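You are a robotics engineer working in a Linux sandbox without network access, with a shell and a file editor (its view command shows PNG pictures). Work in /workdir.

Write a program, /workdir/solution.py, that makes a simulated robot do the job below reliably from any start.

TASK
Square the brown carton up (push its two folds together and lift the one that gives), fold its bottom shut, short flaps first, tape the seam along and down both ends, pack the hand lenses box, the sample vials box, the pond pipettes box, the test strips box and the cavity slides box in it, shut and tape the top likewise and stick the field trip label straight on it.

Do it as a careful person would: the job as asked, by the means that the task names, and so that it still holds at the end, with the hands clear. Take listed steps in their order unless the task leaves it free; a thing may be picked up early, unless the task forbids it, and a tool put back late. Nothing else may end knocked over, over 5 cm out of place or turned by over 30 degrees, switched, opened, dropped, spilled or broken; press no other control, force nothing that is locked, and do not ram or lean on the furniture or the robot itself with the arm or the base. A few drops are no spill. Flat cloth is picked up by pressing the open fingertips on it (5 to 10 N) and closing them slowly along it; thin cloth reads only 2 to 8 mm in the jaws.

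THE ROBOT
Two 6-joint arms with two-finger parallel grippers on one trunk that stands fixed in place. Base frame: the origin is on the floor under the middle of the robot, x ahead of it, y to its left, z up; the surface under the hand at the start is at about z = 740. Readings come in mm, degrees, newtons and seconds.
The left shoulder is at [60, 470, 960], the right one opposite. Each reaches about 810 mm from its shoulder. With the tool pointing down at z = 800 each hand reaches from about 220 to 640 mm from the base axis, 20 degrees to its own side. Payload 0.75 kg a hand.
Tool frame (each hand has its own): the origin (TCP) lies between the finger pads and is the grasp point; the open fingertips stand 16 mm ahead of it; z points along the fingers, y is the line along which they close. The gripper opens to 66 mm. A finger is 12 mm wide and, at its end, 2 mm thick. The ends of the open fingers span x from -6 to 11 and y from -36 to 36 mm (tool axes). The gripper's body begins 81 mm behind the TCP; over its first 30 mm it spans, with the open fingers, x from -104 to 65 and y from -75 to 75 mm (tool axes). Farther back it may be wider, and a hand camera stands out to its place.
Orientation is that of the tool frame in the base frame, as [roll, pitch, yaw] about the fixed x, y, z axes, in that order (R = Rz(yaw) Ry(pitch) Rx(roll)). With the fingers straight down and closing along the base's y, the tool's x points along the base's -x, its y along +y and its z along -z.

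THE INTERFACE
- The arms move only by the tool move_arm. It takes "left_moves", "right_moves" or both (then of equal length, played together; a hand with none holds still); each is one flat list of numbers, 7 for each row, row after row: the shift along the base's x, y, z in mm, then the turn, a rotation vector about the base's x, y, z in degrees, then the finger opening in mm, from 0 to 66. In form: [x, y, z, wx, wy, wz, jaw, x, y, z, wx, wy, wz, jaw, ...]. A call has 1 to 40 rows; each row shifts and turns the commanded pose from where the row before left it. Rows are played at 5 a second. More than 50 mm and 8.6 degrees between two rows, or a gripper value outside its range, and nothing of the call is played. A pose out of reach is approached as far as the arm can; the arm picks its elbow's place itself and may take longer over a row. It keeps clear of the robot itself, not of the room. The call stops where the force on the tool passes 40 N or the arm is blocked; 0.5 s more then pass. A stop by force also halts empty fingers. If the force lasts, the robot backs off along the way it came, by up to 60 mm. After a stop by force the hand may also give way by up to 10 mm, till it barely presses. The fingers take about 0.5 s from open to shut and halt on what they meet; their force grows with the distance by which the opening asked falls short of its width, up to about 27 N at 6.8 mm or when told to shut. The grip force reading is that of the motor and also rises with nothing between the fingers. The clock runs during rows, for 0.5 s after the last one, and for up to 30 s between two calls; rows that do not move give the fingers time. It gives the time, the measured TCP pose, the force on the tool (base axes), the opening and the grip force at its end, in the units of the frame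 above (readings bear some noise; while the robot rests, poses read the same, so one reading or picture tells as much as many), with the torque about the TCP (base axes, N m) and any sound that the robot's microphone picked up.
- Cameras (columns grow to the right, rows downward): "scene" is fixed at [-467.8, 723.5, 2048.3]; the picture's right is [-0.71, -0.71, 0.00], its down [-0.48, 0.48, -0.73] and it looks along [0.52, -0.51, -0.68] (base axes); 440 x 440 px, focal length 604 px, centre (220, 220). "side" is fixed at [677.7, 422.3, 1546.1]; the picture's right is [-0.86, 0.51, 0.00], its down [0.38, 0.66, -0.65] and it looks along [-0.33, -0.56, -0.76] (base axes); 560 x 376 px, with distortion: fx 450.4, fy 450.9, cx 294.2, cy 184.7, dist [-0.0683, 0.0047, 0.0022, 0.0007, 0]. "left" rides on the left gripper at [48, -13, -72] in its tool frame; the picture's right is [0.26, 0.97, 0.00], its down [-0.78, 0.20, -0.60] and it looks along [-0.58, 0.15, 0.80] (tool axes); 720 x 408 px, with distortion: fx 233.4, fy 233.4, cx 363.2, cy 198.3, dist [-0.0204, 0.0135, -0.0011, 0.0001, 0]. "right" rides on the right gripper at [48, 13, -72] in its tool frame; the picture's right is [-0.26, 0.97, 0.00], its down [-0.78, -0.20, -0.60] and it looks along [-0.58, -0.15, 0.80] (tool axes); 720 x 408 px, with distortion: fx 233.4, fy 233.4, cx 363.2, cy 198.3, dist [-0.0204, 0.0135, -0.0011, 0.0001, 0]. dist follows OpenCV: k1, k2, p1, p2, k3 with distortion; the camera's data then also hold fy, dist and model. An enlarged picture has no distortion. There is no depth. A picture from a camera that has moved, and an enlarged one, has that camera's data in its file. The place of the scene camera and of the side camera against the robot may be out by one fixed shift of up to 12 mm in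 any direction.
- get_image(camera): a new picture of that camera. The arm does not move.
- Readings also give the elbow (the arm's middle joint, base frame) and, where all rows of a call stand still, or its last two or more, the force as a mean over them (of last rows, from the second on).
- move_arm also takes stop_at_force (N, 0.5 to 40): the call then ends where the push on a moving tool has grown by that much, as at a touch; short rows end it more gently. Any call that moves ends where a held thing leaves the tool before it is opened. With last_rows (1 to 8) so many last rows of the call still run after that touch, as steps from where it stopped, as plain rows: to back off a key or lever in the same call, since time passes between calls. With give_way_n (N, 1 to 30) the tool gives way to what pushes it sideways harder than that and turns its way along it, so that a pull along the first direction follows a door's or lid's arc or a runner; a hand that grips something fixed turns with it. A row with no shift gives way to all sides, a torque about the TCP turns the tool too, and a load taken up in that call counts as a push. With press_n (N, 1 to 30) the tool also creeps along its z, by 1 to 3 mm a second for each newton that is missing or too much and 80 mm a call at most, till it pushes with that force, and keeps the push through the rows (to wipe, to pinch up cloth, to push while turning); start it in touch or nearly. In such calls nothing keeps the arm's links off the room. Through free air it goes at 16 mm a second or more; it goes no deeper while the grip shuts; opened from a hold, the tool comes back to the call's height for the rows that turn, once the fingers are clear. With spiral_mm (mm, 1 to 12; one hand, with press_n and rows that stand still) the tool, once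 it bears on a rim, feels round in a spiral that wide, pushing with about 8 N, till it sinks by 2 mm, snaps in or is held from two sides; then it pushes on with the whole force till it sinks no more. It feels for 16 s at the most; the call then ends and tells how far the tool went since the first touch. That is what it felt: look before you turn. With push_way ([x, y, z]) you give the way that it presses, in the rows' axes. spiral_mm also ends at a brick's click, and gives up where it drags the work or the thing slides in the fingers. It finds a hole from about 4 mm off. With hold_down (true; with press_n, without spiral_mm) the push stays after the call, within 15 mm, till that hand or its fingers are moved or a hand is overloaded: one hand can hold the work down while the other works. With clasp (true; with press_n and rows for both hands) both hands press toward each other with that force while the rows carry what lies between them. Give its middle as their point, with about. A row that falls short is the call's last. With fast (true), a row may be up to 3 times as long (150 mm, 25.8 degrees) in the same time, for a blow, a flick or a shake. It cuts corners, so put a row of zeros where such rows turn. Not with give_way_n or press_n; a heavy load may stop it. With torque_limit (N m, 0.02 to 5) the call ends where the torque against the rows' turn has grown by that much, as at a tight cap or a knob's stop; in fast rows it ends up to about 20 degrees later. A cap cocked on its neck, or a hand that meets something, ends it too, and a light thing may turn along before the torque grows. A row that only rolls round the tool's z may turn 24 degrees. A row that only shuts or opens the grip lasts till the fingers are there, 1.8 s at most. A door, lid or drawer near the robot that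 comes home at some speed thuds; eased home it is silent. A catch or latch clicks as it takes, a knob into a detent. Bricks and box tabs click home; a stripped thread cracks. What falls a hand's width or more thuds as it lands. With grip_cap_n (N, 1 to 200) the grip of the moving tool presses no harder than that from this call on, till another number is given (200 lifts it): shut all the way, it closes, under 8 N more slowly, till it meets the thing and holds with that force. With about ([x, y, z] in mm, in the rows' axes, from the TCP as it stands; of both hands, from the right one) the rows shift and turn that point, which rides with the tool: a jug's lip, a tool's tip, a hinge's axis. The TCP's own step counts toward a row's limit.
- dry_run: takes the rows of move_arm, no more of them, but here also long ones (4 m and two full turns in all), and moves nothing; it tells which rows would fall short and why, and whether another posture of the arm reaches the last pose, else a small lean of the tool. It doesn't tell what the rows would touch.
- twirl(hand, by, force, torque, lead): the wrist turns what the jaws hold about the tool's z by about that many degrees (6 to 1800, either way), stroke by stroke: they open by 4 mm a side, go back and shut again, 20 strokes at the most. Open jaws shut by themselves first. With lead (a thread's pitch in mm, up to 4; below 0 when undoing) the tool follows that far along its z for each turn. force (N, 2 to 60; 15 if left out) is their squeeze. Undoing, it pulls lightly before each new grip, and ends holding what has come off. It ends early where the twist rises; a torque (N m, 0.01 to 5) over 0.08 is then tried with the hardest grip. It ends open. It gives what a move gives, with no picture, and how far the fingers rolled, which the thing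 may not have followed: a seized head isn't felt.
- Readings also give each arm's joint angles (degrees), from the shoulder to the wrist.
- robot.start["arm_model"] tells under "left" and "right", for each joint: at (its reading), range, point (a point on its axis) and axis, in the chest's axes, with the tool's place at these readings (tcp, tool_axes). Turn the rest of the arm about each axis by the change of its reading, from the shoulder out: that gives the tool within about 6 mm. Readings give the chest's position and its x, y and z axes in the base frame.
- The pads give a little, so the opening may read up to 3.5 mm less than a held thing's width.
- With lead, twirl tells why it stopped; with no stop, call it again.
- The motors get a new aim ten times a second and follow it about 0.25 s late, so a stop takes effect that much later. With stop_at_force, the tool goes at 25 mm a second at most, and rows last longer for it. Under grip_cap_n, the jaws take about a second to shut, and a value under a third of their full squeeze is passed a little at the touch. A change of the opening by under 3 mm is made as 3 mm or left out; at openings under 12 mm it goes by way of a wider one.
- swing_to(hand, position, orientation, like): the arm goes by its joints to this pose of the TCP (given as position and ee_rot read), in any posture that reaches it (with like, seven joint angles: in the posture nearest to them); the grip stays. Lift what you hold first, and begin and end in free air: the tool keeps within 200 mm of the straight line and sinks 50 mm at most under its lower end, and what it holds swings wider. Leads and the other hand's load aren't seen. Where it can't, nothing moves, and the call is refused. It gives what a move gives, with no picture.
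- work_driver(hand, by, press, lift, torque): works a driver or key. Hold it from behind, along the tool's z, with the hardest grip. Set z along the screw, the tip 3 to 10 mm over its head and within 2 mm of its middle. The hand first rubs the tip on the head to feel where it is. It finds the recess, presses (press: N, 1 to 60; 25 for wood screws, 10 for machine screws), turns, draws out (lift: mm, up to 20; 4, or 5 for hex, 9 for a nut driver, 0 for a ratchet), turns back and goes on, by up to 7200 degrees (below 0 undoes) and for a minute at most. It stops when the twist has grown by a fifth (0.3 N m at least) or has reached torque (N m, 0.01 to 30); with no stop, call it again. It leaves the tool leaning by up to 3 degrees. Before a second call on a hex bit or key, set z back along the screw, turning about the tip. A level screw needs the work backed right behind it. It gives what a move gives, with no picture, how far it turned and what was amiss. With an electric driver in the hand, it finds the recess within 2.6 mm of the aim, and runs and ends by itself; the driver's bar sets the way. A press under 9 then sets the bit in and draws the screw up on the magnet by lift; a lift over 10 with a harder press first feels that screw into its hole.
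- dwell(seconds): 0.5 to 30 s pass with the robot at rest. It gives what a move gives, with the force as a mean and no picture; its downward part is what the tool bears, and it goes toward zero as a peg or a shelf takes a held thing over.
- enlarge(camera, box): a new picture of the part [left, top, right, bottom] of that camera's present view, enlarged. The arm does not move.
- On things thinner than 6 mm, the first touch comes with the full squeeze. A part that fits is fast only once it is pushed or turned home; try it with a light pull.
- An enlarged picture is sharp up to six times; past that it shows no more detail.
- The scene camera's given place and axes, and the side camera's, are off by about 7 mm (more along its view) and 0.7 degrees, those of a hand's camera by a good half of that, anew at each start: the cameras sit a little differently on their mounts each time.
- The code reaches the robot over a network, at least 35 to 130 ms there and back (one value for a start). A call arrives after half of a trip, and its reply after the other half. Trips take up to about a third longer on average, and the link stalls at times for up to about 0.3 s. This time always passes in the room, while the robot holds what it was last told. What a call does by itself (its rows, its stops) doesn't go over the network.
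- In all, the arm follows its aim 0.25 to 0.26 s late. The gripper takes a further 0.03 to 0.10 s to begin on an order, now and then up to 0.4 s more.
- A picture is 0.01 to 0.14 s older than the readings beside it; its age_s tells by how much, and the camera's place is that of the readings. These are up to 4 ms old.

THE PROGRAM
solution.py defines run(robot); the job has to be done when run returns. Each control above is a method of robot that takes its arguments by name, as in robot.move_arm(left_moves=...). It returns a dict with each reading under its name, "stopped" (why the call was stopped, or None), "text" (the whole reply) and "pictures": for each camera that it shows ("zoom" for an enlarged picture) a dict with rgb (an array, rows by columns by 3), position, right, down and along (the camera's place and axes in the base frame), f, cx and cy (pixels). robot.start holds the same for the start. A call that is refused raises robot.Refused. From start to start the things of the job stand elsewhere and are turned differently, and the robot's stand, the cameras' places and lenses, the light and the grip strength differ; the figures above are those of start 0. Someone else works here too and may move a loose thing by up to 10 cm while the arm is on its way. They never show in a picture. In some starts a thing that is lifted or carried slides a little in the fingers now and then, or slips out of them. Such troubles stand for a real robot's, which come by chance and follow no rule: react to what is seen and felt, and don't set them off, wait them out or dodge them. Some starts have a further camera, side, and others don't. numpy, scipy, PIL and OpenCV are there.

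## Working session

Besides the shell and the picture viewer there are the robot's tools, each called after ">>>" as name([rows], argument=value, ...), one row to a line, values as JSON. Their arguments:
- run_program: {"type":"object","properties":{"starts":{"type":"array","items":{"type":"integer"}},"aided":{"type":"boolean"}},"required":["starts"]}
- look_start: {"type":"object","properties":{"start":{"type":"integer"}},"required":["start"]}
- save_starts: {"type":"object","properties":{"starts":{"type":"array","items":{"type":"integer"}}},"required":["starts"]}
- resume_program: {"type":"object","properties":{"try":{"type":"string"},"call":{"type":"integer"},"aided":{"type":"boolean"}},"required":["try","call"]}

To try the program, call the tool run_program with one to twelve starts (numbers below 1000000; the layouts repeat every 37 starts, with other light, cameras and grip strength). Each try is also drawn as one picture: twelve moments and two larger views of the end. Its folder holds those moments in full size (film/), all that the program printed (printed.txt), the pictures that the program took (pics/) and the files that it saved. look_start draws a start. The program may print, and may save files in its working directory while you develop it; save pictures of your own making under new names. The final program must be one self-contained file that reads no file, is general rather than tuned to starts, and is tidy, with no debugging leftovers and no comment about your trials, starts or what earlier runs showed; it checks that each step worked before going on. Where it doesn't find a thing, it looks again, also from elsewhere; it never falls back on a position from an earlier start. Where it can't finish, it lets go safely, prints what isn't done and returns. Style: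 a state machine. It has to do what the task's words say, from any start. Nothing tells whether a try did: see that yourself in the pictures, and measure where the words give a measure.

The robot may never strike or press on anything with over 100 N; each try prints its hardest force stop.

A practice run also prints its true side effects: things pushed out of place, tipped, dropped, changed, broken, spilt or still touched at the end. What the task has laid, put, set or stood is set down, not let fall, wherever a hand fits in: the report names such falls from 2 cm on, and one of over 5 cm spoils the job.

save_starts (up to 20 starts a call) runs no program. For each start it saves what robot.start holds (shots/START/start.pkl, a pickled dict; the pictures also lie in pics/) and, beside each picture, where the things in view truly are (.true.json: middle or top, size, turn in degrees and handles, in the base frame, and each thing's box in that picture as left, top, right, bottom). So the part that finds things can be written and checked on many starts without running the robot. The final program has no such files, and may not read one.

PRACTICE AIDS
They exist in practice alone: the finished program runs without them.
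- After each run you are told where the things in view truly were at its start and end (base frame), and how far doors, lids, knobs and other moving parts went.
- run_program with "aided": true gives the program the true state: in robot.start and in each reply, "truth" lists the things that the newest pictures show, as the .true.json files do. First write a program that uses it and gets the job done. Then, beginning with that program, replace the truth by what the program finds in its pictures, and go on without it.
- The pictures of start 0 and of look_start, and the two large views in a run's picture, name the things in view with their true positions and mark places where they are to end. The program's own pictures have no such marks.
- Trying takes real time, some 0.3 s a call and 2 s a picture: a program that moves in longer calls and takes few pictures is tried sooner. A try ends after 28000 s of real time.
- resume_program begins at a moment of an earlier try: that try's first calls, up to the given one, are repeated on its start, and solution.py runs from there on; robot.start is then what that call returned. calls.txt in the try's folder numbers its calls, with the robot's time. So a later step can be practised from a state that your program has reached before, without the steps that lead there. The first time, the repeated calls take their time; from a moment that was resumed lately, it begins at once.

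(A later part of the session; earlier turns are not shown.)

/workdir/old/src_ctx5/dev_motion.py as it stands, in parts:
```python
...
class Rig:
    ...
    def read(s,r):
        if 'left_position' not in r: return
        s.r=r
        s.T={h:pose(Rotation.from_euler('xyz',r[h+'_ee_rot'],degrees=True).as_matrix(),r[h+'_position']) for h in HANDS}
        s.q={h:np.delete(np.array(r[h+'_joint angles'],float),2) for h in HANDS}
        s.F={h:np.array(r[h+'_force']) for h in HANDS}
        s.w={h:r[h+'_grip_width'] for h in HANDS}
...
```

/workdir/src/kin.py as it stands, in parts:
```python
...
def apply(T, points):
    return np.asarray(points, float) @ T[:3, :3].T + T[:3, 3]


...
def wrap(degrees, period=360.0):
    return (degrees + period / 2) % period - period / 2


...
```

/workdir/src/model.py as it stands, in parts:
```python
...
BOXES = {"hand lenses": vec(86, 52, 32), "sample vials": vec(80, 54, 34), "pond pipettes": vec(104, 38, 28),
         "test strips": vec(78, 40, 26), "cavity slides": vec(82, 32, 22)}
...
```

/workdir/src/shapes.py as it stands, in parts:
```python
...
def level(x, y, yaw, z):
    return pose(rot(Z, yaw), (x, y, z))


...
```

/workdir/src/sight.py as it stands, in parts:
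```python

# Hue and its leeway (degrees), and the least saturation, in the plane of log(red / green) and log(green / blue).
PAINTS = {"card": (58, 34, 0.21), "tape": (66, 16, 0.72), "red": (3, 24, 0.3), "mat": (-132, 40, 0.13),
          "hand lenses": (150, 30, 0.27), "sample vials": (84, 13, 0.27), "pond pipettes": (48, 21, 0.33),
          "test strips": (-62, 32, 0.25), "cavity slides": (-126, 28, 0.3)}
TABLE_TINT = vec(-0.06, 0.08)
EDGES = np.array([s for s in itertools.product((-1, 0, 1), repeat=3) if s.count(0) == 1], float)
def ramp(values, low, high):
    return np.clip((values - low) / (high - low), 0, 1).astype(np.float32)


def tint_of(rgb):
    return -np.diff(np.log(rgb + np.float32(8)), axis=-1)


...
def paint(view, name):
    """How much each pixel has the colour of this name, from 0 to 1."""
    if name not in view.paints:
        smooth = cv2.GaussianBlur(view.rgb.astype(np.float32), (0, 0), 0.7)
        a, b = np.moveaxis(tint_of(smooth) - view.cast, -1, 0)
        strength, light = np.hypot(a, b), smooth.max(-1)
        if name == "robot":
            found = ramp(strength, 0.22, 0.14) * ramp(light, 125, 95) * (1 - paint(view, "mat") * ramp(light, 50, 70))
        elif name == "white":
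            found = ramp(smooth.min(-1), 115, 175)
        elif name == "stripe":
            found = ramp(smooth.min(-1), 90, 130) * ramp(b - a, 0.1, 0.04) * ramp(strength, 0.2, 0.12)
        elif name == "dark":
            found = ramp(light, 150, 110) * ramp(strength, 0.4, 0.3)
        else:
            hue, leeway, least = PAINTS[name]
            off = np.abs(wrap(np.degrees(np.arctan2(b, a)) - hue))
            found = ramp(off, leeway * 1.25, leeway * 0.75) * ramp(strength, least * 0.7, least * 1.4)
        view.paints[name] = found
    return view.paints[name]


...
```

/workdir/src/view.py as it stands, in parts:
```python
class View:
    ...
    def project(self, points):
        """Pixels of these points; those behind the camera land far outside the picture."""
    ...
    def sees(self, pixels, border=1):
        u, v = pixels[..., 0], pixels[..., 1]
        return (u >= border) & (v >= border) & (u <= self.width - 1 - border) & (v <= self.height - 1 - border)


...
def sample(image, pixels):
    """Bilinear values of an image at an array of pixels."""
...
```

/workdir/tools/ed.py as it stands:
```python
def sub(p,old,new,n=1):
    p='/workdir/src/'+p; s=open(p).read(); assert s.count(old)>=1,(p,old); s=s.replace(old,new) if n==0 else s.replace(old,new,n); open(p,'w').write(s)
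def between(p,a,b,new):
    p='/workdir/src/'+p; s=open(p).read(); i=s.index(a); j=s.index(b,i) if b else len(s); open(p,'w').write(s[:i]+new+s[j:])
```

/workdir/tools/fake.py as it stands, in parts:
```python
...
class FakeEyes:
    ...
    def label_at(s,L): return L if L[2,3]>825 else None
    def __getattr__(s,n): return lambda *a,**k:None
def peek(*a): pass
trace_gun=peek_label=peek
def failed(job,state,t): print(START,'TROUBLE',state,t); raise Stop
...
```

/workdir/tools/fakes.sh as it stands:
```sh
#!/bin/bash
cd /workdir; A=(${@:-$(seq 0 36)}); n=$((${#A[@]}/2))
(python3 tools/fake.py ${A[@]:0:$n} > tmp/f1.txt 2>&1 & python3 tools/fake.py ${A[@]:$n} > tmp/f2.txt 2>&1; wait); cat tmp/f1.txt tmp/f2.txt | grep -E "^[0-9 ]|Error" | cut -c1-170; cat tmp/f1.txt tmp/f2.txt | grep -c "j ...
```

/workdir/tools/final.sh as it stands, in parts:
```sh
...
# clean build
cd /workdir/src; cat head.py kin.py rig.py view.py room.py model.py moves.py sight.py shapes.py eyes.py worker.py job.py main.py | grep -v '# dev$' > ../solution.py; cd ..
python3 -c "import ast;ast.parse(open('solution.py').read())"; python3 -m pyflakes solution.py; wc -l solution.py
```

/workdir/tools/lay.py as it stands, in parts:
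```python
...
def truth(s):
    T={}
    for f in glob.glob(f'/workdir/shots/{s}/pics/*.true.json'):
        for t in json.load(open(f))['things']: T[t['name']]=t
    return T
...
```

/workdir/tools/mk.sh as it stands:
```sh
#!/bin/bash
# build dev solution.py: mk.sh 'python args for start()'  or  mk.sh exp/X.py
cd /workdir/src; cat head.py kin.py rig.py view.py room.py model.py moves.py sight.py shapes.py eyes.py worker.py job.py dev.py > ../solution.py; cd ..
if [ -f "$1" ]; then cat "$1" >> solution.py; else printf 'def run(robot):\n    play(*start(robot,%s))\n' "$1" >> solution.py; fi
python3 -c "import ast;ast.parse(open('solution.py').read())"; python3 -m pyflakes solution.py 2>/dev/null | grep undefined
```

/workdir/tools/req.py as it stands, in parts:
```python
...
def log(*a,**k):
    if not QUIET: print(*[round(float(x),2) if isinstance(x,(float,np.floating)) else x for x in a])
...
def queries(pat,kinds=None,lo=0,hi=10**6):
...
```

View /workdir/tmp/a.png

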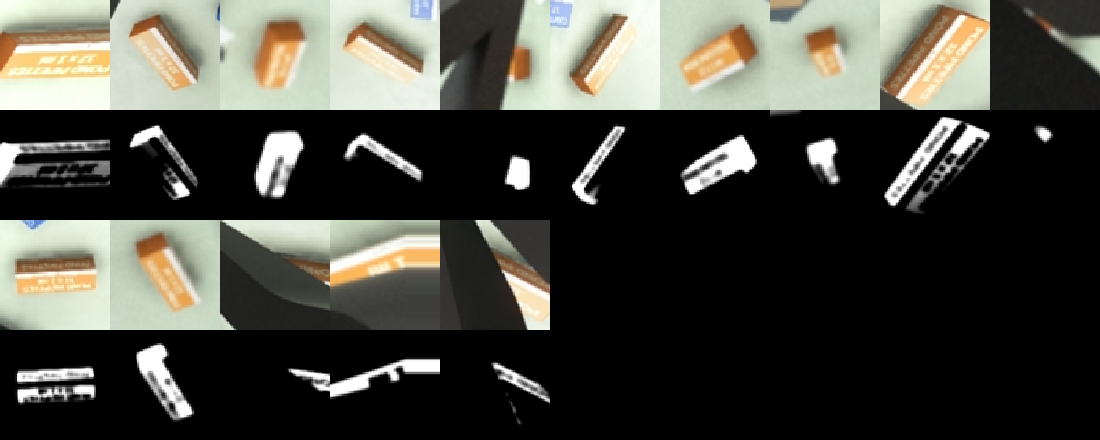

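```bash
cd /workdir && cat > tmp/q9.py <<'E'
exec(open('/workdir/tools/req.py').read().split("if __name__")[0])
D={k:[] for k in BOXES}; runs=set()
for run,n,kind,a,e in queries('0[89]*',['box'],30,33):
    name=a[0]; t=e.rig.truth.get(name+' box')
    if not t or (run.split('_')[1],name) in runs: continue
    runs.add((run.split('_')[1],name))
    T=level(*t['centre'][:2],t['yaw'],t['centre'][2]); h=BOXES[name]/2
    P=apply(T,h*[(x,y,1) for x in np.linspace(-.8,.8,9) for y in (-.3,-.1,.1,.3)])
    for v in e.seen:
        px=v.project(P)
        if v.sees(px).all() and v.f/np.linalg.norm(P[0]-v.eye)>.55:
            c=sample(cv2.GaussianBlur(v.rgb.astype('f'),(0,0),.7),px); ta=tint_of(c)-v.cast; st=np.hypot(*ta.T); k=np.argsort(st)[int(len(st)*.65)]
            if c[k].max()>90: D[name].append((c[k].max(),np.degrees(np.arctan2(ta[k,1],ta[k,0])),st[k]))
print(len(runs)/5)
for k,d in D.items():
    d=np.array(d); d[:,1]=PAINTS[k][0]+wrap(d[:,1]-PAINTS[k][0]); print(k,PAINTS[k])
    for lo,hi in ((90,150),(150,190),(190,215),(215,230),(230,242),(242,256)):
        m=(d[:,0]>=lo)&(d[:,0]<hi)
        if m.sum()>2: print('  ',lo,hi,m.sum(),'hue',np.percentile(d[m,1],[10,50,90]).round(),'str',(np.percentile(d[m,2],[10,50,90])*100).round())
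E
python3 tmp/q9.py
```

```text
Traceback (most recent call last):
  File "/workdir/tmp/q9.py", line 3, in <module>
    for run,n,kind,a,e in queries('0[89]*',['box'],30,33):
                          ~~~~~~~^^^^^^^^^^^^^^^^^^^^^^^^
  File "<string>", line 11, in queries
EOFError: Ran out of input
```

```bash
cd /workdir && find runs -name 'state_*.pkl' -size 0 -delete; df -h /workdir | tail -1; python3 tmp/q9.py
```

```text
/dev/vda        252G  5.8G   76G   8% /
7.6
hand lenses (150, 30, 0.27)
   150 190 22 hue [145. 147. 150.] str [ 64.  84. 115.]
   190 215 16 hue [143. 146. 149.] str [44. 58. 90.]
   215 230 6 hue [143. 144. 148.] str [40. 46. 82.]
   230 242 3 hue [144. 145. 145.] str [40. 48. 49.]
sample vials (84, 13, 0.27)
   150 190 4 hue [85. 86. 86.] str [ 58.  88. 109.]
   190 215 4 hue [85. 86. 88.] str [ 33.  69. 105.]
   215 230 11 hue [85. 85. 86.] str [ 39.  83. 117.]
   230 242 7 hue [85. 87. 92.] str [ 33.  40. 113.]
   242 256 23 hue [84. 87. 93.] str [ 37.  84. 108.]
pond pipettes (48, 21, 0.33)
   230 242 4 hue [49. 58. 61.] str [40. 73. 92.]
   242 256 34 hue [45. 54. 60.] str [27. 39. 76.]
test strips (-62, 32, 0.25)
   150 190 8 hue [-66. -65. -64.] str [41. 50. 64.]
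   190 215 17 hue [-69. -67. -65.] str [28. 37. 56.]
   215 230 5 hue [-69. -66. -64.] str [27. 33. 56.]
   230 242 4 hue [-68. -68. -67.] str [27. 32. 42.]
   242 256 3 hue [-65. -61. -61.] str [17. 17. 21.]
cavity slides (-126, 28, 0.3)
   150 190 5 hue [-130. -128. -123.] str [52. 65. 73.]
   190 215 7 hue [-126. -124. -120.] str [39. 48. 68.]
   215 230 6 hue [-124. -122. -121.] str [27. 40. 57.]
   230 242 11 hue [-126. -121. -119.] str [23. 36. 50.]
   242 256 9 hue [-131. -123. -119.] str [19. 26. 38.]
```

```bash
cd /workdir && python3 - <<'E'
exec(open('/workdir/tools/ed.py').read())
between('sight.py','# Hue and its leeway','TABLE_TINT','''# Hue and its leeway (degrees), and the least saturation in plain light and in glare, in the plane of
# log(red / green) and log(green / blue).
PAINTS = {"card": (58, 34, 0.21, 0.21), "tape": (66, 16, 0.72, 0.72), "red": (3, 24, 0.3, 0.22), "mat": (-132, 40, 0.13, 0.13),
          "hand lenses": (150, 30, 0.27, 0.25), "sample vials": (85, 13, 0.27, 0.2), "pond pipettes": (50, 22, 0.33, 0.17),
          "test strips": (-62, 32, 0.25, 0.14), "cavity slides": (-126, 28, 0.3, 0.17)}
''')
sub('sight.py','''            hue, leeway, least = PAINTS[name]
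''','''            hue, leeway, plain, glaring = PAINTS[name]
            least = plain + (glaring - plain) * ramp(light, 205, 240)
''')
E
python3 tmp/q8.py 098_start16 32 'pond pipettes' | head -4;  python3 tools/req.py '098_start*' box 0-36 2>&1 | cut -c1-150
```

```text
[635.  75.  40.] 0.46928427818477575
[645. 115.  20.] 0.2420898704268009
[385. -50.  10.] 0.051052379076027804
near (array([638.,  75.,  40.]), np.float64(0.47652662387246225))
## 098_start16
   hand lenses  #32 LRLRLR 726 0.94 d0.4 [450.6  66.2 756.   73.6] | err [-4.4  1.2  0.   0.6] 
   sample vials #32 LRLRLR 474 0.93 d0.5 [ 401.7  192.   757.  -101.7] | err [-5.3  1.   0.   0.3] 
   pond pipette #32 LRLRLR 431 0.82 d0.6 [ 643.6   92.   754.  -134.8] | err [-4.4  2.   0.  -0.8] 
   pond pipette #34 RLRLRL 466 0.83 d0.6 [ 643.5   91.9  754.  -134.7] | err [-4.5  1.9  0.  -0.7] 
## 098_start24
   hand lenses  #32 LRLRLR 506 0.96 d0.5 [355.9 162.5 756.  -35.7] | err [10.9 -5.5  0.  -0.7] 
   sample vials #32 LRLRLR 579 0.88 d0.4 [375.6  56.1 757.   81.4] | err [ 8.6 -5.9 -1.  -0.6] tilt 1
   pond pipette #32 LRLRLR 429 0.98 d0.5 [413.1 291.9 754.  163.7] | err [13.1 -6.1  0.  -1.3] 
   test strips  #32 LRLRLR 386 0.90 d0.6 [ 237.2  112.9  753.  -122.4] | err [ 9.2 -3.1  0.  -0.4] 
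   cavity slide #32 LRLRLR 501 0.91 d0.7 [561.5 154.9 751.  165.7] | err [11.5 -8.1  0.  -0.3] 
## 098_start3
   hand lenses  #32 LRLRLR 568 0.97 d0.6 [308.4  72.  756.  169.6] | err [7.4 7.  0.  0.6] 
   sample vials #32 LRLRLR 738 0.97 d0.5 [381.4 -17.3 757.  -18.1] | err [ 7.4  7.7  0.  -0.1] 
   pond pipette #32 LRLRLR 653 0.95 d0.4 [406.8  96.5 754.  -88.8] | err [6.8 7.5 0.  0.2] 
   test strips  #32 LRLRLR 526 0.94 d0.6 [526.4 193.8 753.  179.4] | err [6.4 9.8 0.  0.4] 
   cavity slide #32 LRLRLR 609 0.94 d0.5 [507.5  98.5 751.  158.2] | err [ 7.5 10.5  0.   0.2] 
## 098_start30
   hand lenses  #32 LRLRLR 474 0.97 d0.5 [273.   79.3 756.  -10.1] | err [ 1.  -5.7  0.  -1.1] 
   sample vials #32 LRLRLR 617 0.85 d0.7 [627.6  55.3 757.  124.6] | err [  0.6 -11.7   0.   -1.4] 
   pond pipette #32 LRLRLR 369 0.97 d0.5 [303.7 232.1 754.  -38.6] | err [ 3.7 -6.9  0.  -0.6] 
   test strips  #32 LRLRLR 219 0.94 d1.0 [543.6 242.6 753.  -17.9] | err [  4.6 -11.4   0.   -0.9] 
   cavity slide #32 LRLRLR 585 0.94 d0.5 [487.7  92.5 751.  115.3] | err [ 2.7 -8.5  0.  -0.7] 
```

```bash
cd /workdir && sed -i 's/def __getattr__(s,n): return lambda \*a,\*\*k:None/def box_shows(s,*a): return True\n    def __getattr__(s,n): return lambda *a,**k:None/' tools/fake.py && sed -i 's/^trace_gun=peek_label=peek/trace_gun=peek_label=peek_box=peek/' tools/fake.py && time tools/fakes.sh; tools/mk.sh "halt=8,peek=1"; cat tools/ends.sh
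```

```text
16 turned pond pipettes [648.  90.] -79
37
#!/bin/bash
# last lines of the logs of the latest N runs: ends.sh N lines [grep pattern]
cd /workdir; for d in $(ls -d runs/* | sort -V | tail -$1); do echo "#### $d"; grep -v ^SAVED $d/log.txt | grep -E "${3:-.}" | sed 's/np.float64//g; s/gun pivot \[[^]]*\]//; s/brown carton/C/g; s/red tape gun/G/' | tail -${2:-6} | cut -c1-230; grep -A40 Traceback $d/printed.txt | tail -4; done
real	1m41.252s
user	3m17.674s
sys	0m0.096s
```

>>> run_program(starts=[3,16,24,5], aided=true)

```text
start 3: the program ran to its end; ended at 1753 s after 1283 calls; force stops 1, the hardest at 53 N; side effects: none; picture: runs/101_start3/film.png
truly, at the start (base frame, mm): brown carton middle [352.0, -262.0, 743.0], turned -100.0 degrees; hand lenses box middle [301.0, 65.0, 756.0], turned 169.0 degrees; brown carton inside top [313.0, -256.0, 815.0], turned -100.0 degrees; sample vials box middle [374.0, -25.0, 757.0], turned -18.0 degrees; pond pipettes box middle [400.0, 89.0, 754.0], turned -89.0 degrees; test strips box middle [520.0, 184.0, 753.0], turned 179.0 degrees; cavity slides box middle [500.0, 88.0, 751.0], turned 158.0 degrees; field trip label middle [635.0, -134.0, 815.0], turned -106.0 degrees; brown carton back top flap middle [408.0, -414.0, 752.0], turned to 0.0 degrees (shut 90.0, open 0.0); brown carton back wall middle [328.0, -400.0, 752.0], turned to 178.0 degrees (shut 90.0, open 0.0); brown carton front top flap middle [432.0, -276.0, 743.0], turned to 0.0 degrees (shut 90.0, open 0.0); brown carton right top flap middle [398.0, -448.0, 746.0], turned to -0.0 degrees (shut 90.0, open 0.0); brown carton left top flap middle [434.0, -241.0, 750.0], turned to 0.0 degrees (shut 90.0,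 open 0.0); brown carton right wall middle [322.0, -435.0, 746.0], turned to 2.0 degrees (shut 90.0, open 0.0); brown carton left wall middle [358.0, -228.0, 750.0], turned to 2.0 degrees (shut 90.0, open 0.0); brown carton back bottom flap middle [248.0, -386.0, 752.0], turned to 0.0 degrees (shut 90.0, open 0.0)
truly, at the end (base frame, mm): brown carton middle [418.0, -187.0, 789.0], turned -129.0 degrees; hand lenses box middle [376.0, -103.0, 764.0], turned 143.0 degrees; brown carton inside top [363.0, -141.0, 749.0], turned -129.0 degrees; sample vials box middle [336.0, -161.0, 765.0], turned 142.0 degrees; pond pipettes box middle [353.0, -129.0, 794.0], turned 145.0 degrees; test strips box middle [377.0, -83.0, 794.0], turned 143.0 degrees; field trip label middle [635.0, -134.0, 815.0], turned -106.0 degrees; brown carton right top flap middle [316.0, -197.0, 832.0], turned to 87.7 degrees (shut 90.0, open 0.0); brown carton right wall middle [294.0, -225.0, 789.0], turned to 88.8 degrees (shut 90.0, open 0.0); red tape gun middle [496.0, -626.0, 769.0], turned 11.0 degrees; brown carton front top flap middle [400.0, -172.0, 862.0], turned to 40.2 degrees (shut 90.0, open 0.0); brown carton back top flap middle [327.0, -115.0, 857.0], turned to 51.1 degrees (shut 90.0, open 0.0)
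truly, parts that move: brown carton back top flap turns from 90 (shut) to 0 (open) degrees: 0 at the start, -60.8 to 91.1 on the way, 51.1 at the end; brown carton back wall turns from 90 (shut) to 0 (open) degrees: 178 at the start, 45 to 178 on the way, 91.2 at the end; brown carton front top flap turns from 90 (shut) to 0 (open) degrees: 0 at the start, -99 to 89.7 on the way, 40.2 at the end; brown carton right top flap turns from 90 (shut) to 0 (open) degrees: -0 at the start, -78.7 to 105.3 on the way, 87.7 at the end; brown carton left top flap turns from 90 (shut) to 0 (open) degrees: 0 at the start, -54.9 to 109.6 on the way, 87 at the end; brown carton right wall turns from 90 (shut) to 0 (open) degrees: 2 at the start, 2 to 135 on the way, 88.8 at the end; brown carton left wall turns from 90 (shut) to 0 (open) degrees: 2 at the start, 2 to 135 on the way, 88.8 at the end; brown carton back bottom flap turns from 90 (shut) to 0 (open) degrees: 0 at the start, -8.4 to 90.3 on the way, 90 at the end
drag_carton: a move fell short: stopped in row 6 (right hand): the force on the tool passed its limit at 53 N (the readings are from after the stop); the commanded pose is now the measured one
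tape_seam: the right arm cannot reach [ 356. -407. 1176.]
fold_near_flap: the near flap does not lie over the short ones
tape_seam: the right arm cannot reach [ 331. -412. 1176.]
tape_seam: the right arm cannot reach [ 318. -426. 1173.]
check_flaps: the flaps do not lie flat
check_tape: the tape does not hold the left wall
check_tape: the tape does not hold the left wall, the right wall, the seam
bring_back: the left arm cannot reach [483.  -0. 836.]

start 16: the program ran to its end; ended at 727 s after 615 calls; force stops 1, the hardest at 40 N; side effects: pond box back bottom is still touched; picture: runs/101_start16/film.png
truly, at the start (base frame, mm): brown carton middle [469.0, -143.0, 743.0], turned -76.0 degrees; hand lenses box middle [455.0, 65.0, 756.0], turned 73.0 degrees; brown carton inside top [431.0, -153.0, 815.0], turned -76.0 degrees; sample vials box middle [407.0, 191.0, 757.0], turned -102.0 degrees; pond pipettes box middle [648.0, 90.0, 754.0], turned -134.0 degrees; test strips box middle [357.0, 71.0, 753.0], turned -47.0 degrees; cavity slides box middle [529.0, 150.0, 751.0], turned 174.0 degrees; field trip label middle [663.0, -109.0, 815.0], turned -89.0 degrees; brown carton back bottom flap middle [425.0, -299.0, 752.0], turned to 0.0 degrees (shut 90.0, open 0.0); brown carton front bottom flap middle [390.0, -164.0, 743.0], turned to 0.0 degrees (shut 90.0, open 0.0); brown carton back wall middle [504.0, -279.0, 752.0], turned to 178.0 degrees (shut 90.0, open 0.0); brown carton left bottom flap middle [385.0, -129.0, 750.0], turned to 0.0 degrees (shut 90.0, open 0.0); brown carton right bottom flap middle [438.0, -332.0, 746.0], turned to -0.0 degrees (shut 90.0, open 0.0); brown carton left wall middle [460.0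, -109.0, 750.0], turned to 2.0 degrees (shut 90.0, open 0.0); brown carton right wall middle [513.0, -313.0, 746.0], turned to 2.0 degrees (shut 90.0, open 0.0); brown carton back top flap middle [583.0, -259.0, 752.0], turned to 0.0 degrees (shut 90.0, open 0.0)
truly, at the end (base frame, mm): brown carton middle [305.0, -168.0, 859.0], turned -88.0 degrees; hand lenses box middle [336.0, 311.0, 756.0], turned 150.0 degrees; brown carton inside top [377.0, -167.0, 899.0], turned -88.0 degrees; sample vials box middle [407.0, 191.0, 757.0], turned -102.0 degrees; pond pipettes box middle [461.0, 387.0, 754.0], turned 54.0 degrees; test strips box middle [499.0, 269.0, 753.0], turned -24.0 degrees; cavity slides box middle [522.0, 153.0, 751.0], turned 174.0 degrees; field trip label middle [663.0, -109.0, 815.0], turned -89.0 degrees; brown carton right bottom flap middle [381.0, -241.0, 901.0], turned to 89.3 degrees (shut 90.0, open 0.0); brown carton right wall middle [380.0, -276.0, 858.0], turned to 87.2 degrees (shut 90.0, open 0.0); brown carton back bottom flap middle [414.0, -172.0, 914.0], turned to 76.0 degrees (shut 90.0, open 0.0); brown carton front bottom flap middle [332.0, -168.0, 929.0], turned to 48.6 degrees (shut 90.0, open 0.0); brown carton back wall middle [449.0, -171.0, 859.0], turned to 92.8 degrees (shut 90.0, open 0.0); brown carton left bottom flap middle [374.0, -99.0, 903.0], turned to 88.6 degrees (shut 90.0, open 0.0); brown carton right top flap middle [380.0, -275.0, 780.0], turned to 0.1 degrees (shut 90.0, open 0.0); brown carton left wall middle [374.0, -63.0, 861.0], turned to 87.2 degrees (shut 90.0, open 0.0)
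truly, parts that move: brown carton back bottom flap turns from 90 (shut) to 0 (open) degrees: 0 at the start, -6.5 to 89.6 on the way, 76 at the end; brown carton front bottom flap turns from 90 (shut) to 0 (open) degrees: 0 at the start, -4.1 to 90 on the way, 48.6 at the end; brown carton back wall turns from 90 (shut) to 0 (open) degrees: 178 at the start, 45.4 to 178 on the way, 92.8 at the end; brown carton left bottom flap turns from 90 (shut) to 0 (open) degrees: 0 at the start, 0 to 99 on the way, 88.6 at the end; brown carton right bottom flap turns from 90 (shut) to 0 (open) degrees: -0 at the start, -0.1 to 111.3 on the way, 89.3 at the end; brown carton left wall turns from 90 (shut) to 0 (open) degrees: 2 at the start, 2 to 134.6 on the way, 87.2 at the end; brown carton right wall turns from 90 (shut) to 0 (open) degrees: 2 at the start, 2 to 134.6 on the way, 87.2 at the end; brown carton back top flap turns from 90 (shut) to 0 (open) degrees: 0 at the start, -0.1 to 3.2 on the way, 1.1 at the end
clear_site: the pond pipettes box is not in the jaws
take_stock: a move fell short: row 1 (row 1: the arm can't take that pose from this posture; short by 0.0 mm and 3.0 degrees)
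open_carton: the fold did not give
open_carton: the fold did not give
open_carton: the fold did not give
tape_seam: the right arm cannot reach [ 354.  -29. 1110.]
tape_seam: a move fell short: row 3 (row 3: the arm is stretched; short by 9.0 mm and 2.0 degrees)
take_stock: a move fell short: stopped in row 4 (right hand): the force on the tool passed its limit at 40 N (the readings are from after the stop); the commanded pose is now the measured one
fold_far_flap: the left arm cannot reach [ 364. -168.  990.]

start 24: the program ran to its end; ended at 534 s after 366 calls; force stops 0; side effects: none; picture: runs/101_start24/film.png
truly, at the start (base frame, mm): brown carton middle [365.0, -126.0, 743.0], turned -98.0 degrees; hand lenses box middle [345.0, 168.0, 756.0], turned -35.0 degrees; brown carton inside top [325.0, -121.0, 815.0], turned -98.0 degrees; sample vials box middle [367.0, 62.0, 758.0], turned 82.0 degrees; pond pipettes box middle [400.0, 298.0, 754.0], turned 165.0 degrees; test strips box middle [228.0, 116.0, 753.0], turned -122.0 degrees; cavity slides box middle [550.0, 163.0, 751.0], turned 166.0 degrees; field trip label middle [555.0, -47.0, 815.0], turned -96.0 degrees; brown carton left wall middle [370.0, -92.0, 750.0], turned to 2.0 degrees (shut 90.0, open 0.0); brown carton back wall middle [344.0, -265.0, 752.0], turned to 178.0 degrees (shut 90.0, open 0.0); brown carton front top flap middle [445.0, -138.0, 743.0], turned to 0.0 degrees (shut 90.0, open 0.0); brown carton left top flap middle [446.0, -103.0, 750.0], turned to 0.0 degrees (shut 90.0, open 0.0); brown carton back top flap middle [425.0, -277.0, 752.0], turned to 0.0 degrees (shut 90.0, open 0.0); brown carton front bottom flap middle [284.0, -114.0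, 743.0], turned to 0.0 degrees (shut 90.0, open 0.0); brown carton left bottom flap middle [293.0, -80.0, 750.0], turned to 0.0 degrees (shut 90.0, open 0.0); brown carton back bottom flap middle [264.0, -253.0, 752.0], turned to 0.0 degrees (shut 90.0, open 0.0)
truly, at the end (base frame, mm): brown carton middle [317.0, -20.0, 869.0], turned -12.0 degrees; hand lenses box middle [387.0, 197.0, 756.0], turned 142.0 degrees; brown carton inside top [351.0, 17.0, 805.0], turned -12.0 degrees; sample vials box middle [507.0, 359.0, 757.0], turned 167.0 degrees; pond pipettes box middle [400.0, 298.0, 754.0], turned 165.0 degrees; test strips box middle [268.0, 275.0, 753.0], turned 139.0 degrees; cavity slides box middle [550.0, 163.0, 751.0], turned 166.0 degrees; field trip label middle [555.0, -47.0, 815.0], turned -96.0 degrees; red tape gun middle [384.0, -535.0, 769.0], turned 14.0 degrees; brown carton front bottom flap middle [331.0, 60.0, 875.0], turned to -1.1 degrees (shut 90.0, open 0.0); brown carton front top flap middle [301.0, -100.0, 865.0], turned to -0.2 degrees (shut 90.0, open 0.0); brown carton right top flap middle [457.0, -125.0, 866.0], turned to -1.1 degrees (shut 90.0, open 0.0)
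truly, parts that move: brown carton left wall turns from 90 (shut) to 0 (open) degrees: 2 at the start, 2 to 135 on the way, 56.6 at the end; brown carton back wall turns from 90 (shut) to 0 (open) degrees: 178 at the start, 45 to 178 on the way, 123.4 at the end; brown carton front top flap turns from 90 (shut) to 0 (open) degrees: 0 at the start, -0.2 to 0 on the way, -0.2 at the end; brown carton left top flap turns from 90 (shut) to 0 (open) degrees: 0 at the start, 0 to 4.4 on the way, 1.3 at the end; brown carton back top flap turns from 90 (shut) to 0 (open) degrees: 0 at the start, -0.2 to 1.4 on the way, 1.2 at the end; brown carton front bottom flap turns from 90 (shut) to 0 (open) degrees: 0 at the start, -4.8 to 0.3 on the way, -1.1 at the end; brown carton left bottom flap turns from 90 (shut) to 0 (open) degrees: 0 at the start, 0 to 11.3 on the way, 0.7 at the end; brown carton back bottom flap turns from 90 (shut) to 0 (open) degrees: 0 at the start, -31.7 to 0 on the way, -11.9 at the end
brace_carton: the short flap is not in the jaws
take_stock: the carton is not to be seen
take_stock: the carton is not to be seen
take_stock: the carton is not to be seen
take_stock: the carton is not to be seen
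take_stock: the carton is not to be seen
take_stock: the carton is not to be seen
Not done: fold the bottom shut, tape the bottom, pack the hand lenses box, pack the sample vials box, pack the pond pipettes box, pack the test strips box, pack the cavity slides box, fold the top shut, tape the top, stick the label on straight

start 5: the program ran to its end; ended at 640 s after 556 calls; force stops 0; side effects: none; picture: runs/101_start5/film.png
truly, at the start (base frame, mm): brown carton middle [284.0, -173.0, 743.0], turned -95.0 degrees; hand lenses box middle [285.0, 153.0, 756.0], turned -177.0 degrees; brown carton inside top [245.0, -170.0, 815.0], turned -95.0 degrees; sample vials box middle [513.0, 109.0, 757.0], turned 143.0 degrees; pond pipettes box middle [389.0, 139.0, 754.0], turned 65.0 degrees; test strips box middle [267.0, 290.0, 753.0], turned 147.0 degrees; cavity slides box middle [290.0, 66.0, 751.0], turned 153.0 degrees; field trip label middle [511.0, -57.0, 815.0], turned -87.0 degrees; brown carton back top flap middle [354.0, -319.0, 752.0], turned to 0.0 degrees (shut 90.0, open 0.0); brown carton front top flap middle [365.0, -180.0, 743.0], turned to 0.0 degrees (shut 90.0, open 0.0); brown carton back wall middle [273.0, -313.0, 752.0], turned to 178.0 degrees (shut 90.0, open 0.0); brown carton left top flap middle [364.0, -145.0, 750.0], turned to 0.0 degrees (shut 90.0, open 0.0); brown carton left wall middle [287.0, -138.0, 750.0], turned to 2.0 degrees (shut 90.0, open 0.0); brown carton right top flap middle [347.0, -354.0, 746.0], turned to -0.0 degrees (shut 90.0, open 0.0); brown carton right wall middle [270.0, -348.0, 746.0], turned to 2.0 degrees (shut 90.0, open 0.0); brown carton back bottom flap middle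 [192.0, -306.0, 752.0], turned to 0.0 degrees (shut 90.0, open 0.0)
truly, at the end (base frame, mm): brown carton middle [232.0, -183.0, 858.0], turned -84.0 degrees; hand lenses box middle [506.0, 227.0, 756.0], turned 152.0 degrees; brown carton inside top [304.0, -175.0, 898.0], turned -84.0 degrees; sample vials box middle [345.0, 350.0, 757.0], turned 157.0 degrees; pond pipettes box middle [385.0, 190.0, 754.0], turned 139.0 degrees; test strips box middle [267.0, 290.0, 753.0], turned 147.0 degrees; cavity slides box middle [266.0, 189.0, 751.0], turned 127.0 degrees; field trip label middle [511.0, -57.0, 815.0], turned -87.0 degrees; brown carton right bottom flap middle [313.0, -249.0, 900.0], turned to 89.7 degrees (shut 90.0, open 0.0); brown carton right wall middle [315.0, -285.0, 858.0], turned to 87.2 degrees (shut 90.0, open 0.0); red tape gun middle [393.0, -561.0, 769.0], turned -3.0 degrees; brown carton back bottom flap middle [340.0, -178.0, 904.0], turned to 89.8 degrees (shut 90.0, open 0.0); brown carton front bottom flap middle [268.0, -179.0, 904.0], turned to 90.0 degrees (shut 90.0, open 0.0); brown carton right top flap middle [315.0, -285.0, 781.0], turned to 0.0 degrees (shut 90.0, open 0.0); brown carton back wall middle [376.0, -174.0, 858.0], turned to 92.8 degrees (shut 90.0, open 0.0); brown carton left bottom flap middle [295.0, -108.0, 900.0], turned to 89.7 degrees (shut 90.0, open 0.0)
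truly, parts that move: brown carton back top flap turns from 90 (shut) to 0 (open) degrees: 0 at the start, -0.3 to 5.6 on the way, 0.5 at the end; brown carton front top flap turns from 90 (shut) to 0 (open) degrees: 0 at the start, 0 to 3 on the way, 0.8 at the end; brown carton back wall turns from 90 (shut) to 0 (open) degrees: 178 at the start, 45 to 178 on the way, 92.8 at the end; brown carton left top flap turns from 90 (shut) to 0 (open) degrees: 0 at the start, 0 to 0 on the way, -0 at the end; brown carton left wall turns from 90 (shut) to 0 (open) degrees: 2 at the start, 2 to 135 on the way, 87.2 at the end; brown carton right top flap turns from 90 (shut) to 0 (open) degrees: -0 at the start, -0 to -0 on the way, 0 at the end; brown carton right wall turns from 90 (shut) to 0 (open) degrees: 2 at the start, 2 to 135 on the way, 87.2 at the end; brown carton back bottom flap turns from 90 (shut) to 0 (open) degrees: 0 at the start, -7.4 to 89.9 on the way, 89.8 at the end
check_flaps: the flaps do not lie flat
check_tape: the tape does not hold the left wall
fold_near_flap: the long flap is not in the jaws
hold_flaps: the left arm cannot reach [ 301. -173.  990.]
hold_flaps: the left arm cannot reach [ 301. -173.  990.]
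hold_flaps: the left arm cannot reach [ 301. -174.  990.]
hold_flaps: the left arm cannot reach [ 302. -174.  990.]
hold_flaps: the left arm cannot reach [ 301. -173.  990.]
hold_flaps: the left arm cannot reach [ 301. -174.  990.]
```

```bash
cd /workdir && cat > tools/lg.sh <<'E'
#!/bin/bash
# lg.sh RUN a b : log lines between call numbers a and b (states), without box lines
awk -v a=${2:-0} -v b=${3:-99999} '/^==/{n=$3} n>=a && n<=b' /workdir/runs/$1/log.txt | grep -v "^   \(hand l\|sample\|pond\|test s\|cavity\|held\|pick\|put\|shows\|fixed\|gauge\)" | sed 's/np.float64//g; s/  */ /g; s/\[ /[/g; s/(the readings are.*//' | cut -c1-${W:-170}
E
chmod +x tools/lg.sh; tools/lg.sh 101_start24 0 260 | head -60; echo; tools/lg.sh 101_start5 200 400
```

```text
== survey 0 t0
 cal 2979 0.23 0.93
 C #32 LRLRLR 2233 0.97 d0.3 ly [358.5 -199.5 -99.6 2. ] [0 0 0 0] | err [3.8 -3.8 -1.1 0. ] [0 0 0 0] 
 red tape gun #32 LRLRLR 774 0.89 d0.5 [372.1 -521.9 769. 13.9] | err [-5.9 -3.9 0. -1.1] 
 field trip l #32 LRLRLR 590 0.52 d0.5 [560. -55.5 817.6 -96.7] | err [5. -8.5 2.6 -0.7] 
 mat [353.3 -159.9 -1.6 739.8] 1677 0.65 [0.3 0.4 0.1 0.2]
== clear_site 38 t0
== drag_carton 96 t142
 C #101 LRscsi 382 0.95 d0.7 ly [358.5 -199.9 -99.6 2. ] [0 0 0 0] | err [1.8 0.5 0.1 0. ] [0 0 0 0] 
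 C #109 LRscsi 350 0.96 d0.8 ly [352.9 -196.7 -92.5 2. ] [0 0 0 0] | err [2.1 0.8 0.1 0. ] [0 0 0 0] 
== open_carton 109 t0
 C #115 LRscsi 371 0.97 d0.8 ly [353.1 -196.2 -92.3 2. ] [0 0 0 0] | err [2.2 1.3 0.2 0. ] [0 0 0 0] 
 span 347.98 11.4 2.84 5.31
 C #133 LRscsi 361 0.89 d0.9 ly [356. -138.9 -93.5 75.3] [0 0 0 0] | err [1.2 3.1 0.4 -1. ] [0 0 0 0] 
== stand_bottom_up 133 t0
 C #139 LRscsi 395 0.84 d0.7 ly [355.9 -137.8 -93.4 74.6] [0 0 0 0] | err [0.8 4.2 0.4 -1.7] [0 0 0 0] 
 C #149 LRscsi 238 0.82 d0.9 bo [326.4 -158.1 -89.5 89.9] [0 3 2 -3] | err [2.9 3.7 -0.6 1.9] [0 0 0 0] 
== brace_carton 149 t0
 C #154 LRscsi 42 0.12 d2.5 NONE | true [305.5 -88.8 -58.6 59.2] [0 -7 1 18] res 92
!! TROUBLE brace_carton 156 the short flap is not in the jaws
 PEEK 157 Bb=-31 Bw=127 Fb=-5 Lb=11 Lw=53 Rb=45 Rt=-1 Rw=53
== take_stock 157 t0
 C #164 scsi 11 0.05 d19.6 NONE | true [317.1 -55. -191.2 89.9] [-1 3 2 -3] res 64
 lookout carton right
 C #168 scsiRscsi 45 0.06 d3.5 NONE | true [376.3 -55.2 -36.6 56.6] [-1 3 2 -3] res 137
 lookout carton left
 C #173 scsiLRscsi 113 0.07 d2.6 NONE | true [380.5 -17.1 -20.3 56.6] [-1 3 1 22] res 143
 lookout carton right
 C #178 scsiLRscsi 121 0.06 d2.8 NONE | true [380.5 -17.1 -20.3 56.6] [-1 3 1 22] res 143
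 lookout carton right
 C #183 scsiLRscsi 180 0.06 d1.6 NONE | true [380.5 -17.1 -20.3 56.6] [-1 3 1 22] res 143
 lookout carton left
 C #188 scsiLRscsi 196 0.06 d1.8 NONE | true [385.7 -5.5 -29.9 56.6] [-1 -12 1 22] res 153
 lookout carton left
 C #193 scsiLRscsi 252 0.06 d1.6 NONE | true [383.8 -4.8 -11.8 56.6] [-1 -12 1 22] res 153
!! TROUBLE take_stock 193 the carton is not to be seen
 PEEK 194 Bb=-12 Fb=-1 Ft=-0 Lb=1 Lt=1 Lw=57 Rb=22 Rw=57
== take_stock 194 t0
 C #198 scsi 10 0.04 d19.6 NONE | true [400.5 -8.7 -72. 89.9] [-1 3 2 -3] res 87
 lookout carton right
 C #202 scsiRscsi 52 0.07 d3.8 NONE | true [376.8 -53.1 -35.3 56.6] [-1 3 2 -3] res 136
 lookout carton left
 C #207 scsiLRscsi 118 0.08 d1.9 NONE | true [380.5 -17.1 -20.3 56.6] [-1 3 1 22] res 143
 lookout carton right
 C #212 scsiLRscsi 149 0.07 d1.4 NONE | true [380.5 -17.1 -20.3 56.6] [-1 3 1 22] res 143
 lookout carton right
 C #217 scsiLRscsi 228 0.08 d1.1 NONE | true [380.5 -17.1 -20.3 56.6] [-1 3 1 22] res 143
 lookout carton left
 C #222 scsiLRscsi 191 0.06 d1.6 NONE | true [386.2 -5. -26.7 56.6] [-1 -12 1 22] res 153
 lookout carton left
 C #227 scsiLRscsi 238 0.06 d1.5 NONE | true [383.8 -4.8 -11.8 56.6] [-1 -12 1 22] res 153
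!! TROUBLE take_stock 227 the carton is not to be seen
 PEEK 228 Bb=-12 Fb=-1 Ft=-0 Lb=1 Lt=1 Lw=57 Rb=22 Rw=57
== take_stock 228 t0
 C #232 scsi 13 0.05 d15.8 NONE | true [400.5 -8.7 -72. 89.9] [-1 3 2 -3] res 87
 lookout carton right
 C #236 scsiRscsi 56 0.07 d3.9 NONE | true [376.8 -53.1 -35.3 56.6] [-1 3 2 -3] res 136
 lookout carton left
 C #241 scsiLRscsi 120 0.08 d2.3 NONE | true [380.5 -17.1 -20.3 56.6] [-1 3 1 22] res 143
 lookout carton right

== fold_near_flap 205 t0
 pinch left 2.6
 PEEK 212 Bb=-7 Bt=6 Bw=93 Fb=74 Lb=100 Lw=87 Rb=102 Rw=87
 C #218 LRscsi 301 0.78 d0.8 bo [328.1 -154.3 -88.7 87.9] [77 0 84 89] | err [0.7 3.6 -0.7 0.5] [75 -1 89 88] 
== fold_far_flap 218 t0
 pinch right 2.6
== check_flaps 232 t306
 C #236 LRscsi 211 0.81 d1.1 bo [321.8 -156.3 -88.9 87.1] [71 93 92 90] | err [-0.9 3.4 0.2 -0.6] [89 88 90 90] 
 proud -1.72
!! TROUBLE check_flaps 236 the flaps do not lie flat
 PEEK 237 Bb=88 Bw=92 Fb=89 Ft=3 Lb=90 Lw=88 Rb=90 Rw=88
== take_stock 237 t0
 C #243 scsi 246 0.81 d1.4 bo [321. -160.8 -90.2 88.8] [48 49 58 81] | err [-2.3 -1.3 -1.1 0.8] [49 49 88 88] 
 C #249 LRscsi 373 0.71 d1.0 bo [321.7 -159.4 -89.4 91. ] [49 48 82 81] | err [-1.5 0.2 -0.4 3. ] [49 49 88 88] 
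== fold_near_flap 264 t0
 pinch left 2.6
 PEEK 270 Bb=49 Bw=92 Fb=71 Ft=1 Lb=89 Lt=-0 Lw=88 Rb=88
 C #273 Lscsi 212 0.65 d1.1 bo [310.9 -156.1 -89.1 90.1] [80 40 89 88] | err [-1.4 0.5 -1.3 1.7] [71 49 89 88] res 16
== fold_far_flap 273 t0
 pinch right 2.6
== check_flaps 287 t386
 C #291 LRscsi 226 0.93 d1.1 bo [308. -155.7 -88.4 88. ] [96 80 90 90] | err [1.1 3. -0.1 0.7] [84 84 90 90] 
 proud 4.54
== fetch_gun 291 t0
 red tape gun #296 LRscsi 258 0.92 d0.9 [390.3 -551.8 769. -3.5] | err [0.3 2. 0. 0.5] 
 hang #305 LRscsi 379 0.60 d0.7 [9.9 -0.5 0.1 2.7 -0.3] | true [8.2 0.4] roller err [1.9 0.5 1.8]
 hang #310 LRscsi 338 0.54 d0.8 [10.1 -0.3 0.4 2.7 -0.3] | true [8.8 0.7] roller err [0.2 0.4 2.6]
 hang #315 LRscsi 335 0.53 d0.8 [10.7 -0.5 0.7 2.3 -0.4] | true [9.3 0.1] roller err [1.1 1.6 2.2]
 hang #320 LRscsi 379 0.63 d0.8 [23.2 0.1 1.1 0.7 -1.9] | true [23.2 -0.1] roller err [-2.7 4.2 2.1]
== tape_seam 321 t412
 hang #325 Rscsi 371 0.78 d0.7 [23.7 -0.8 0.1 -0.4 -2.2] | true [23.1 -0.2] roller err [-0.1 1.2 2.6]
 C #329 LRscsi 296 0.89 d0.9 bo [305.7 -154.2 -88.4 86.8] [90 90 90 90] | err [-1.3 4.1 0.1 -0.5] [88 88 90 90] 
332 t424 r p[295. -28.4 1097.2] e[-6.2 8.4 -1.4] F[-4. -7. -12.] w22.9 heard=rip
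333 t426 r p[296.9 -50.1 1139.9] e[-4.4 7.5 -0.5] F[4. 15. 2.] w22.9 heard=rip, rip
334 t430 r p[294.2 -95.7 1150.6] e[1.5 0.6 4.3] F[4. 11. 7.] w21.8 heard=rip
 hang #338 Rscsi 356 0.73 d0.5 [23.3 -0.2 0.2 1.5 -2.3] | true [22.5 0.7] roller err [0.7 0.2 1.6]
 C #342 LRscsi 273 0.76 d0.8 bo [304.2 -151.1 -87.9 87.1] [90 90 90 90] | err [-1. 4.4 -0. -0.1] [90 90 90 90] 
343 t444 r p[303.8 -456.7 1009.4] e[-0.1 -0.7 2.9] F[-4. 6. -2.] w22.9 heard=rip, rip, rip, rip, rip
 hang #349 LRscsi 429 0.68 d0.5 [23.6 5.3 0.3 1.7 -1.3] | true [22.6 6.5] roller err [0.9 -2.1 1.7]
 C #353 LRscsi 262 0.65 d1.0 bo [308.4 -150.3 -88. 87.4] [90 90 90 90] | err [3.1 5.4 0.1 0.2] [90 90 90 90] 
356 t461 l p[300.8 -27.6 893.7] e[5.5 6.9 11.3] F[-5. 10. 3.] w0.0 r p[306.2 -489.8 974.5] e[1.4 -5.5 0.6] F[4. -10. -7.] w22.6 heard=snap, rip
358 t468 l p[304.3 -27.4 893.8] e[5.2 4.2 13. ] F[1. 1. -1.] w0.0 r p[301.1 -355. 1078.8] e[1.2 -6.5 -0.7] F[2. -4. -7.] w22.9 heard=snap
== put_gun_back 360 t472
 red tape gun #368 LRscsi 272 0.61 d0.9 [396. -557.1 769. -2.7] | err [0. 1.7 0. 0.4] 
== check_tape 368 t0
 C #378 scsiLRscsi 656 0.79 d0.8 bo [304. -146.5 -85.9 88.3] [91 91 85 90] | err [0.8 2.8 -0.3 1.1] [90 90 90 90] 
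 tape 77 78 79 80 79 77 75 76 76 75 75 75 75 77 78 77 76 72 40 44 2 2 24 22 20
!! TROUBLE check_tape 378 the tape does not hold the left wall
 PEEK 379 Bb=90 Fb=90 Lb=90 Lt=-0 Lw=87 Rb=90 Rt=0 Rw=87
== take_stock 379 t0
 C #383 scsi 224 0.85 d1.4 bo [305.7 -146.6 -85.8 88.9] [73 85 85 90] | err [2.7 2.4 -0.3 1.7] [90 90 85 90] 
 C #389 LRscsi 394 0.79 d1.1 bo [301.8 -152.4 -85.4 91.5] [69 92 84 81] | err [-1.4 -3.1 0.2 4.3] [90 90 90 90] 
```

```bash
cd /workdir && cat tools/vs.py | head -20; python3 tools/vs.py 101_start24 5 256 145-157; tools/lg.sh 101_start5 389 460 | head -24; cat runs/101_start24/calls.txt | sed -n 148,158p | cut -c1-200
```

```text
# vs.py RUN cols size n1 n2 ... (or a-b): sheet of saved views
import sys; exec(open('/workdir/tools/lib.py').read())
run,cols,size=sys.argv[1],int(sys.argv[2]),int(sys.argv[3]); ns=[]
for a in sys.argv[4:]: ns+=list(range(int(a.split('-')[0]),int(a.split('-')[-1])+1))
ims=[]
for n in ns:
    f=f'/workdir/runs/{run}/pics/v{n:04d}.pkl'
    if not os.path.exists(f): continue
    im=pickle.load(open(f,'rb'))['rgb']; h,w=im.shape[:2]
    H=size*2//3; k=min(size/im.shape[1],H/im.shape[0]); im=cv2.resize(im,None,fx=k,fy=k,interpolation=cv2.INTER_AREA)[:H,:size]; o=np.zeros((H,size,3),'uint8'); o[:im.shape[0],:im.shape[1]]=im
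    cv2.putText(o,str(n),(4,16),0,.55,(255,255,0),2); ims.append(o)
sheet(ims,cols)
== fold_near_flap 404 t0
 pinch left 0.0
!! TROUBLE fold_near_flap 408 the long flap is not in the jaws
 PEEK 409 Bb=90 Bw=93 Fb=90 Ft=1 Lb=90 Lt=-0 Lw=87 Rb=90
== take_stock 409 t0
 C #414 scsi 216 0.77 d1.4 bo [309.3 -172.7 -84.8 88.6] [49 69 82 83] | err [2.1 3.7 -0.8 1.4] [90 90 90 90] 
 C #420 LRscsi 439 0.81 d0.8 bo [305.7 -175.2 -84. 88.5] [91 93 81 82] | err [-1.5 1.1 0. 1.3] [90 90 90 90] 
== hold_flaps 435 t0
!! TROUBLE hold_flaps 435 the left arm cannot reach [301. -173. 990.]
 PEEK 436 Bb=90 Bw=93 Fb=90 Lb=90 Rb=90 Rt=0 Rw=87
== take_stock 436 t0
 C #438 scsi 212 0.73 d1.4 bo [308.3 -175.8 -85.4 86.7] [94 99 86 84] | err [1.1 0.5 -1.4 -0.5] [90 90 90 90] 
 C #444 LRscsi 392 0.79 d0.8 bo [305.7 -175.6 -84.1 89. ] [90 94 81 82] | err [-1.5 0.7 -0.1 1.8] [90 90 90 90] 
== hold_flaps 459 t0
!! TROUBLE hold_flaps 459 the left arm cannot reach [301. -173. 990.]
 PEEK 460 Bb=90 Bw=93 Fb=90 Lb=90 Rb=90 Rt=0 Rw=87
== take_stock 460 t0
 C #462 scsi 219 0.79 d1.4 bo [309.3 -172.7 -84.4 88.4] [89 103 83 83] | err [2.2 3.6 -0.4 1.2] [90 90 90 90] 
 C #468 LRscsi 430 0.80 d0.8 bo [305.1 -175.6 -83.8 88.4] [92 94 81 83] | err [-2.1 0.7 0.2 1.2] [90 90 90 90] 
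148 215.3 s enlarge
149 215.5 s enlarge
150 220.7 s move_arm
151 220.8 s get_image
152 221.0 s get_image
153 221.1 s enlarge
154 221.3 s enlarge
155 223.6 s move_arm
156 225.2 s move_arm
157 225.3 s enlarge
158 227.6 s move_arm
```

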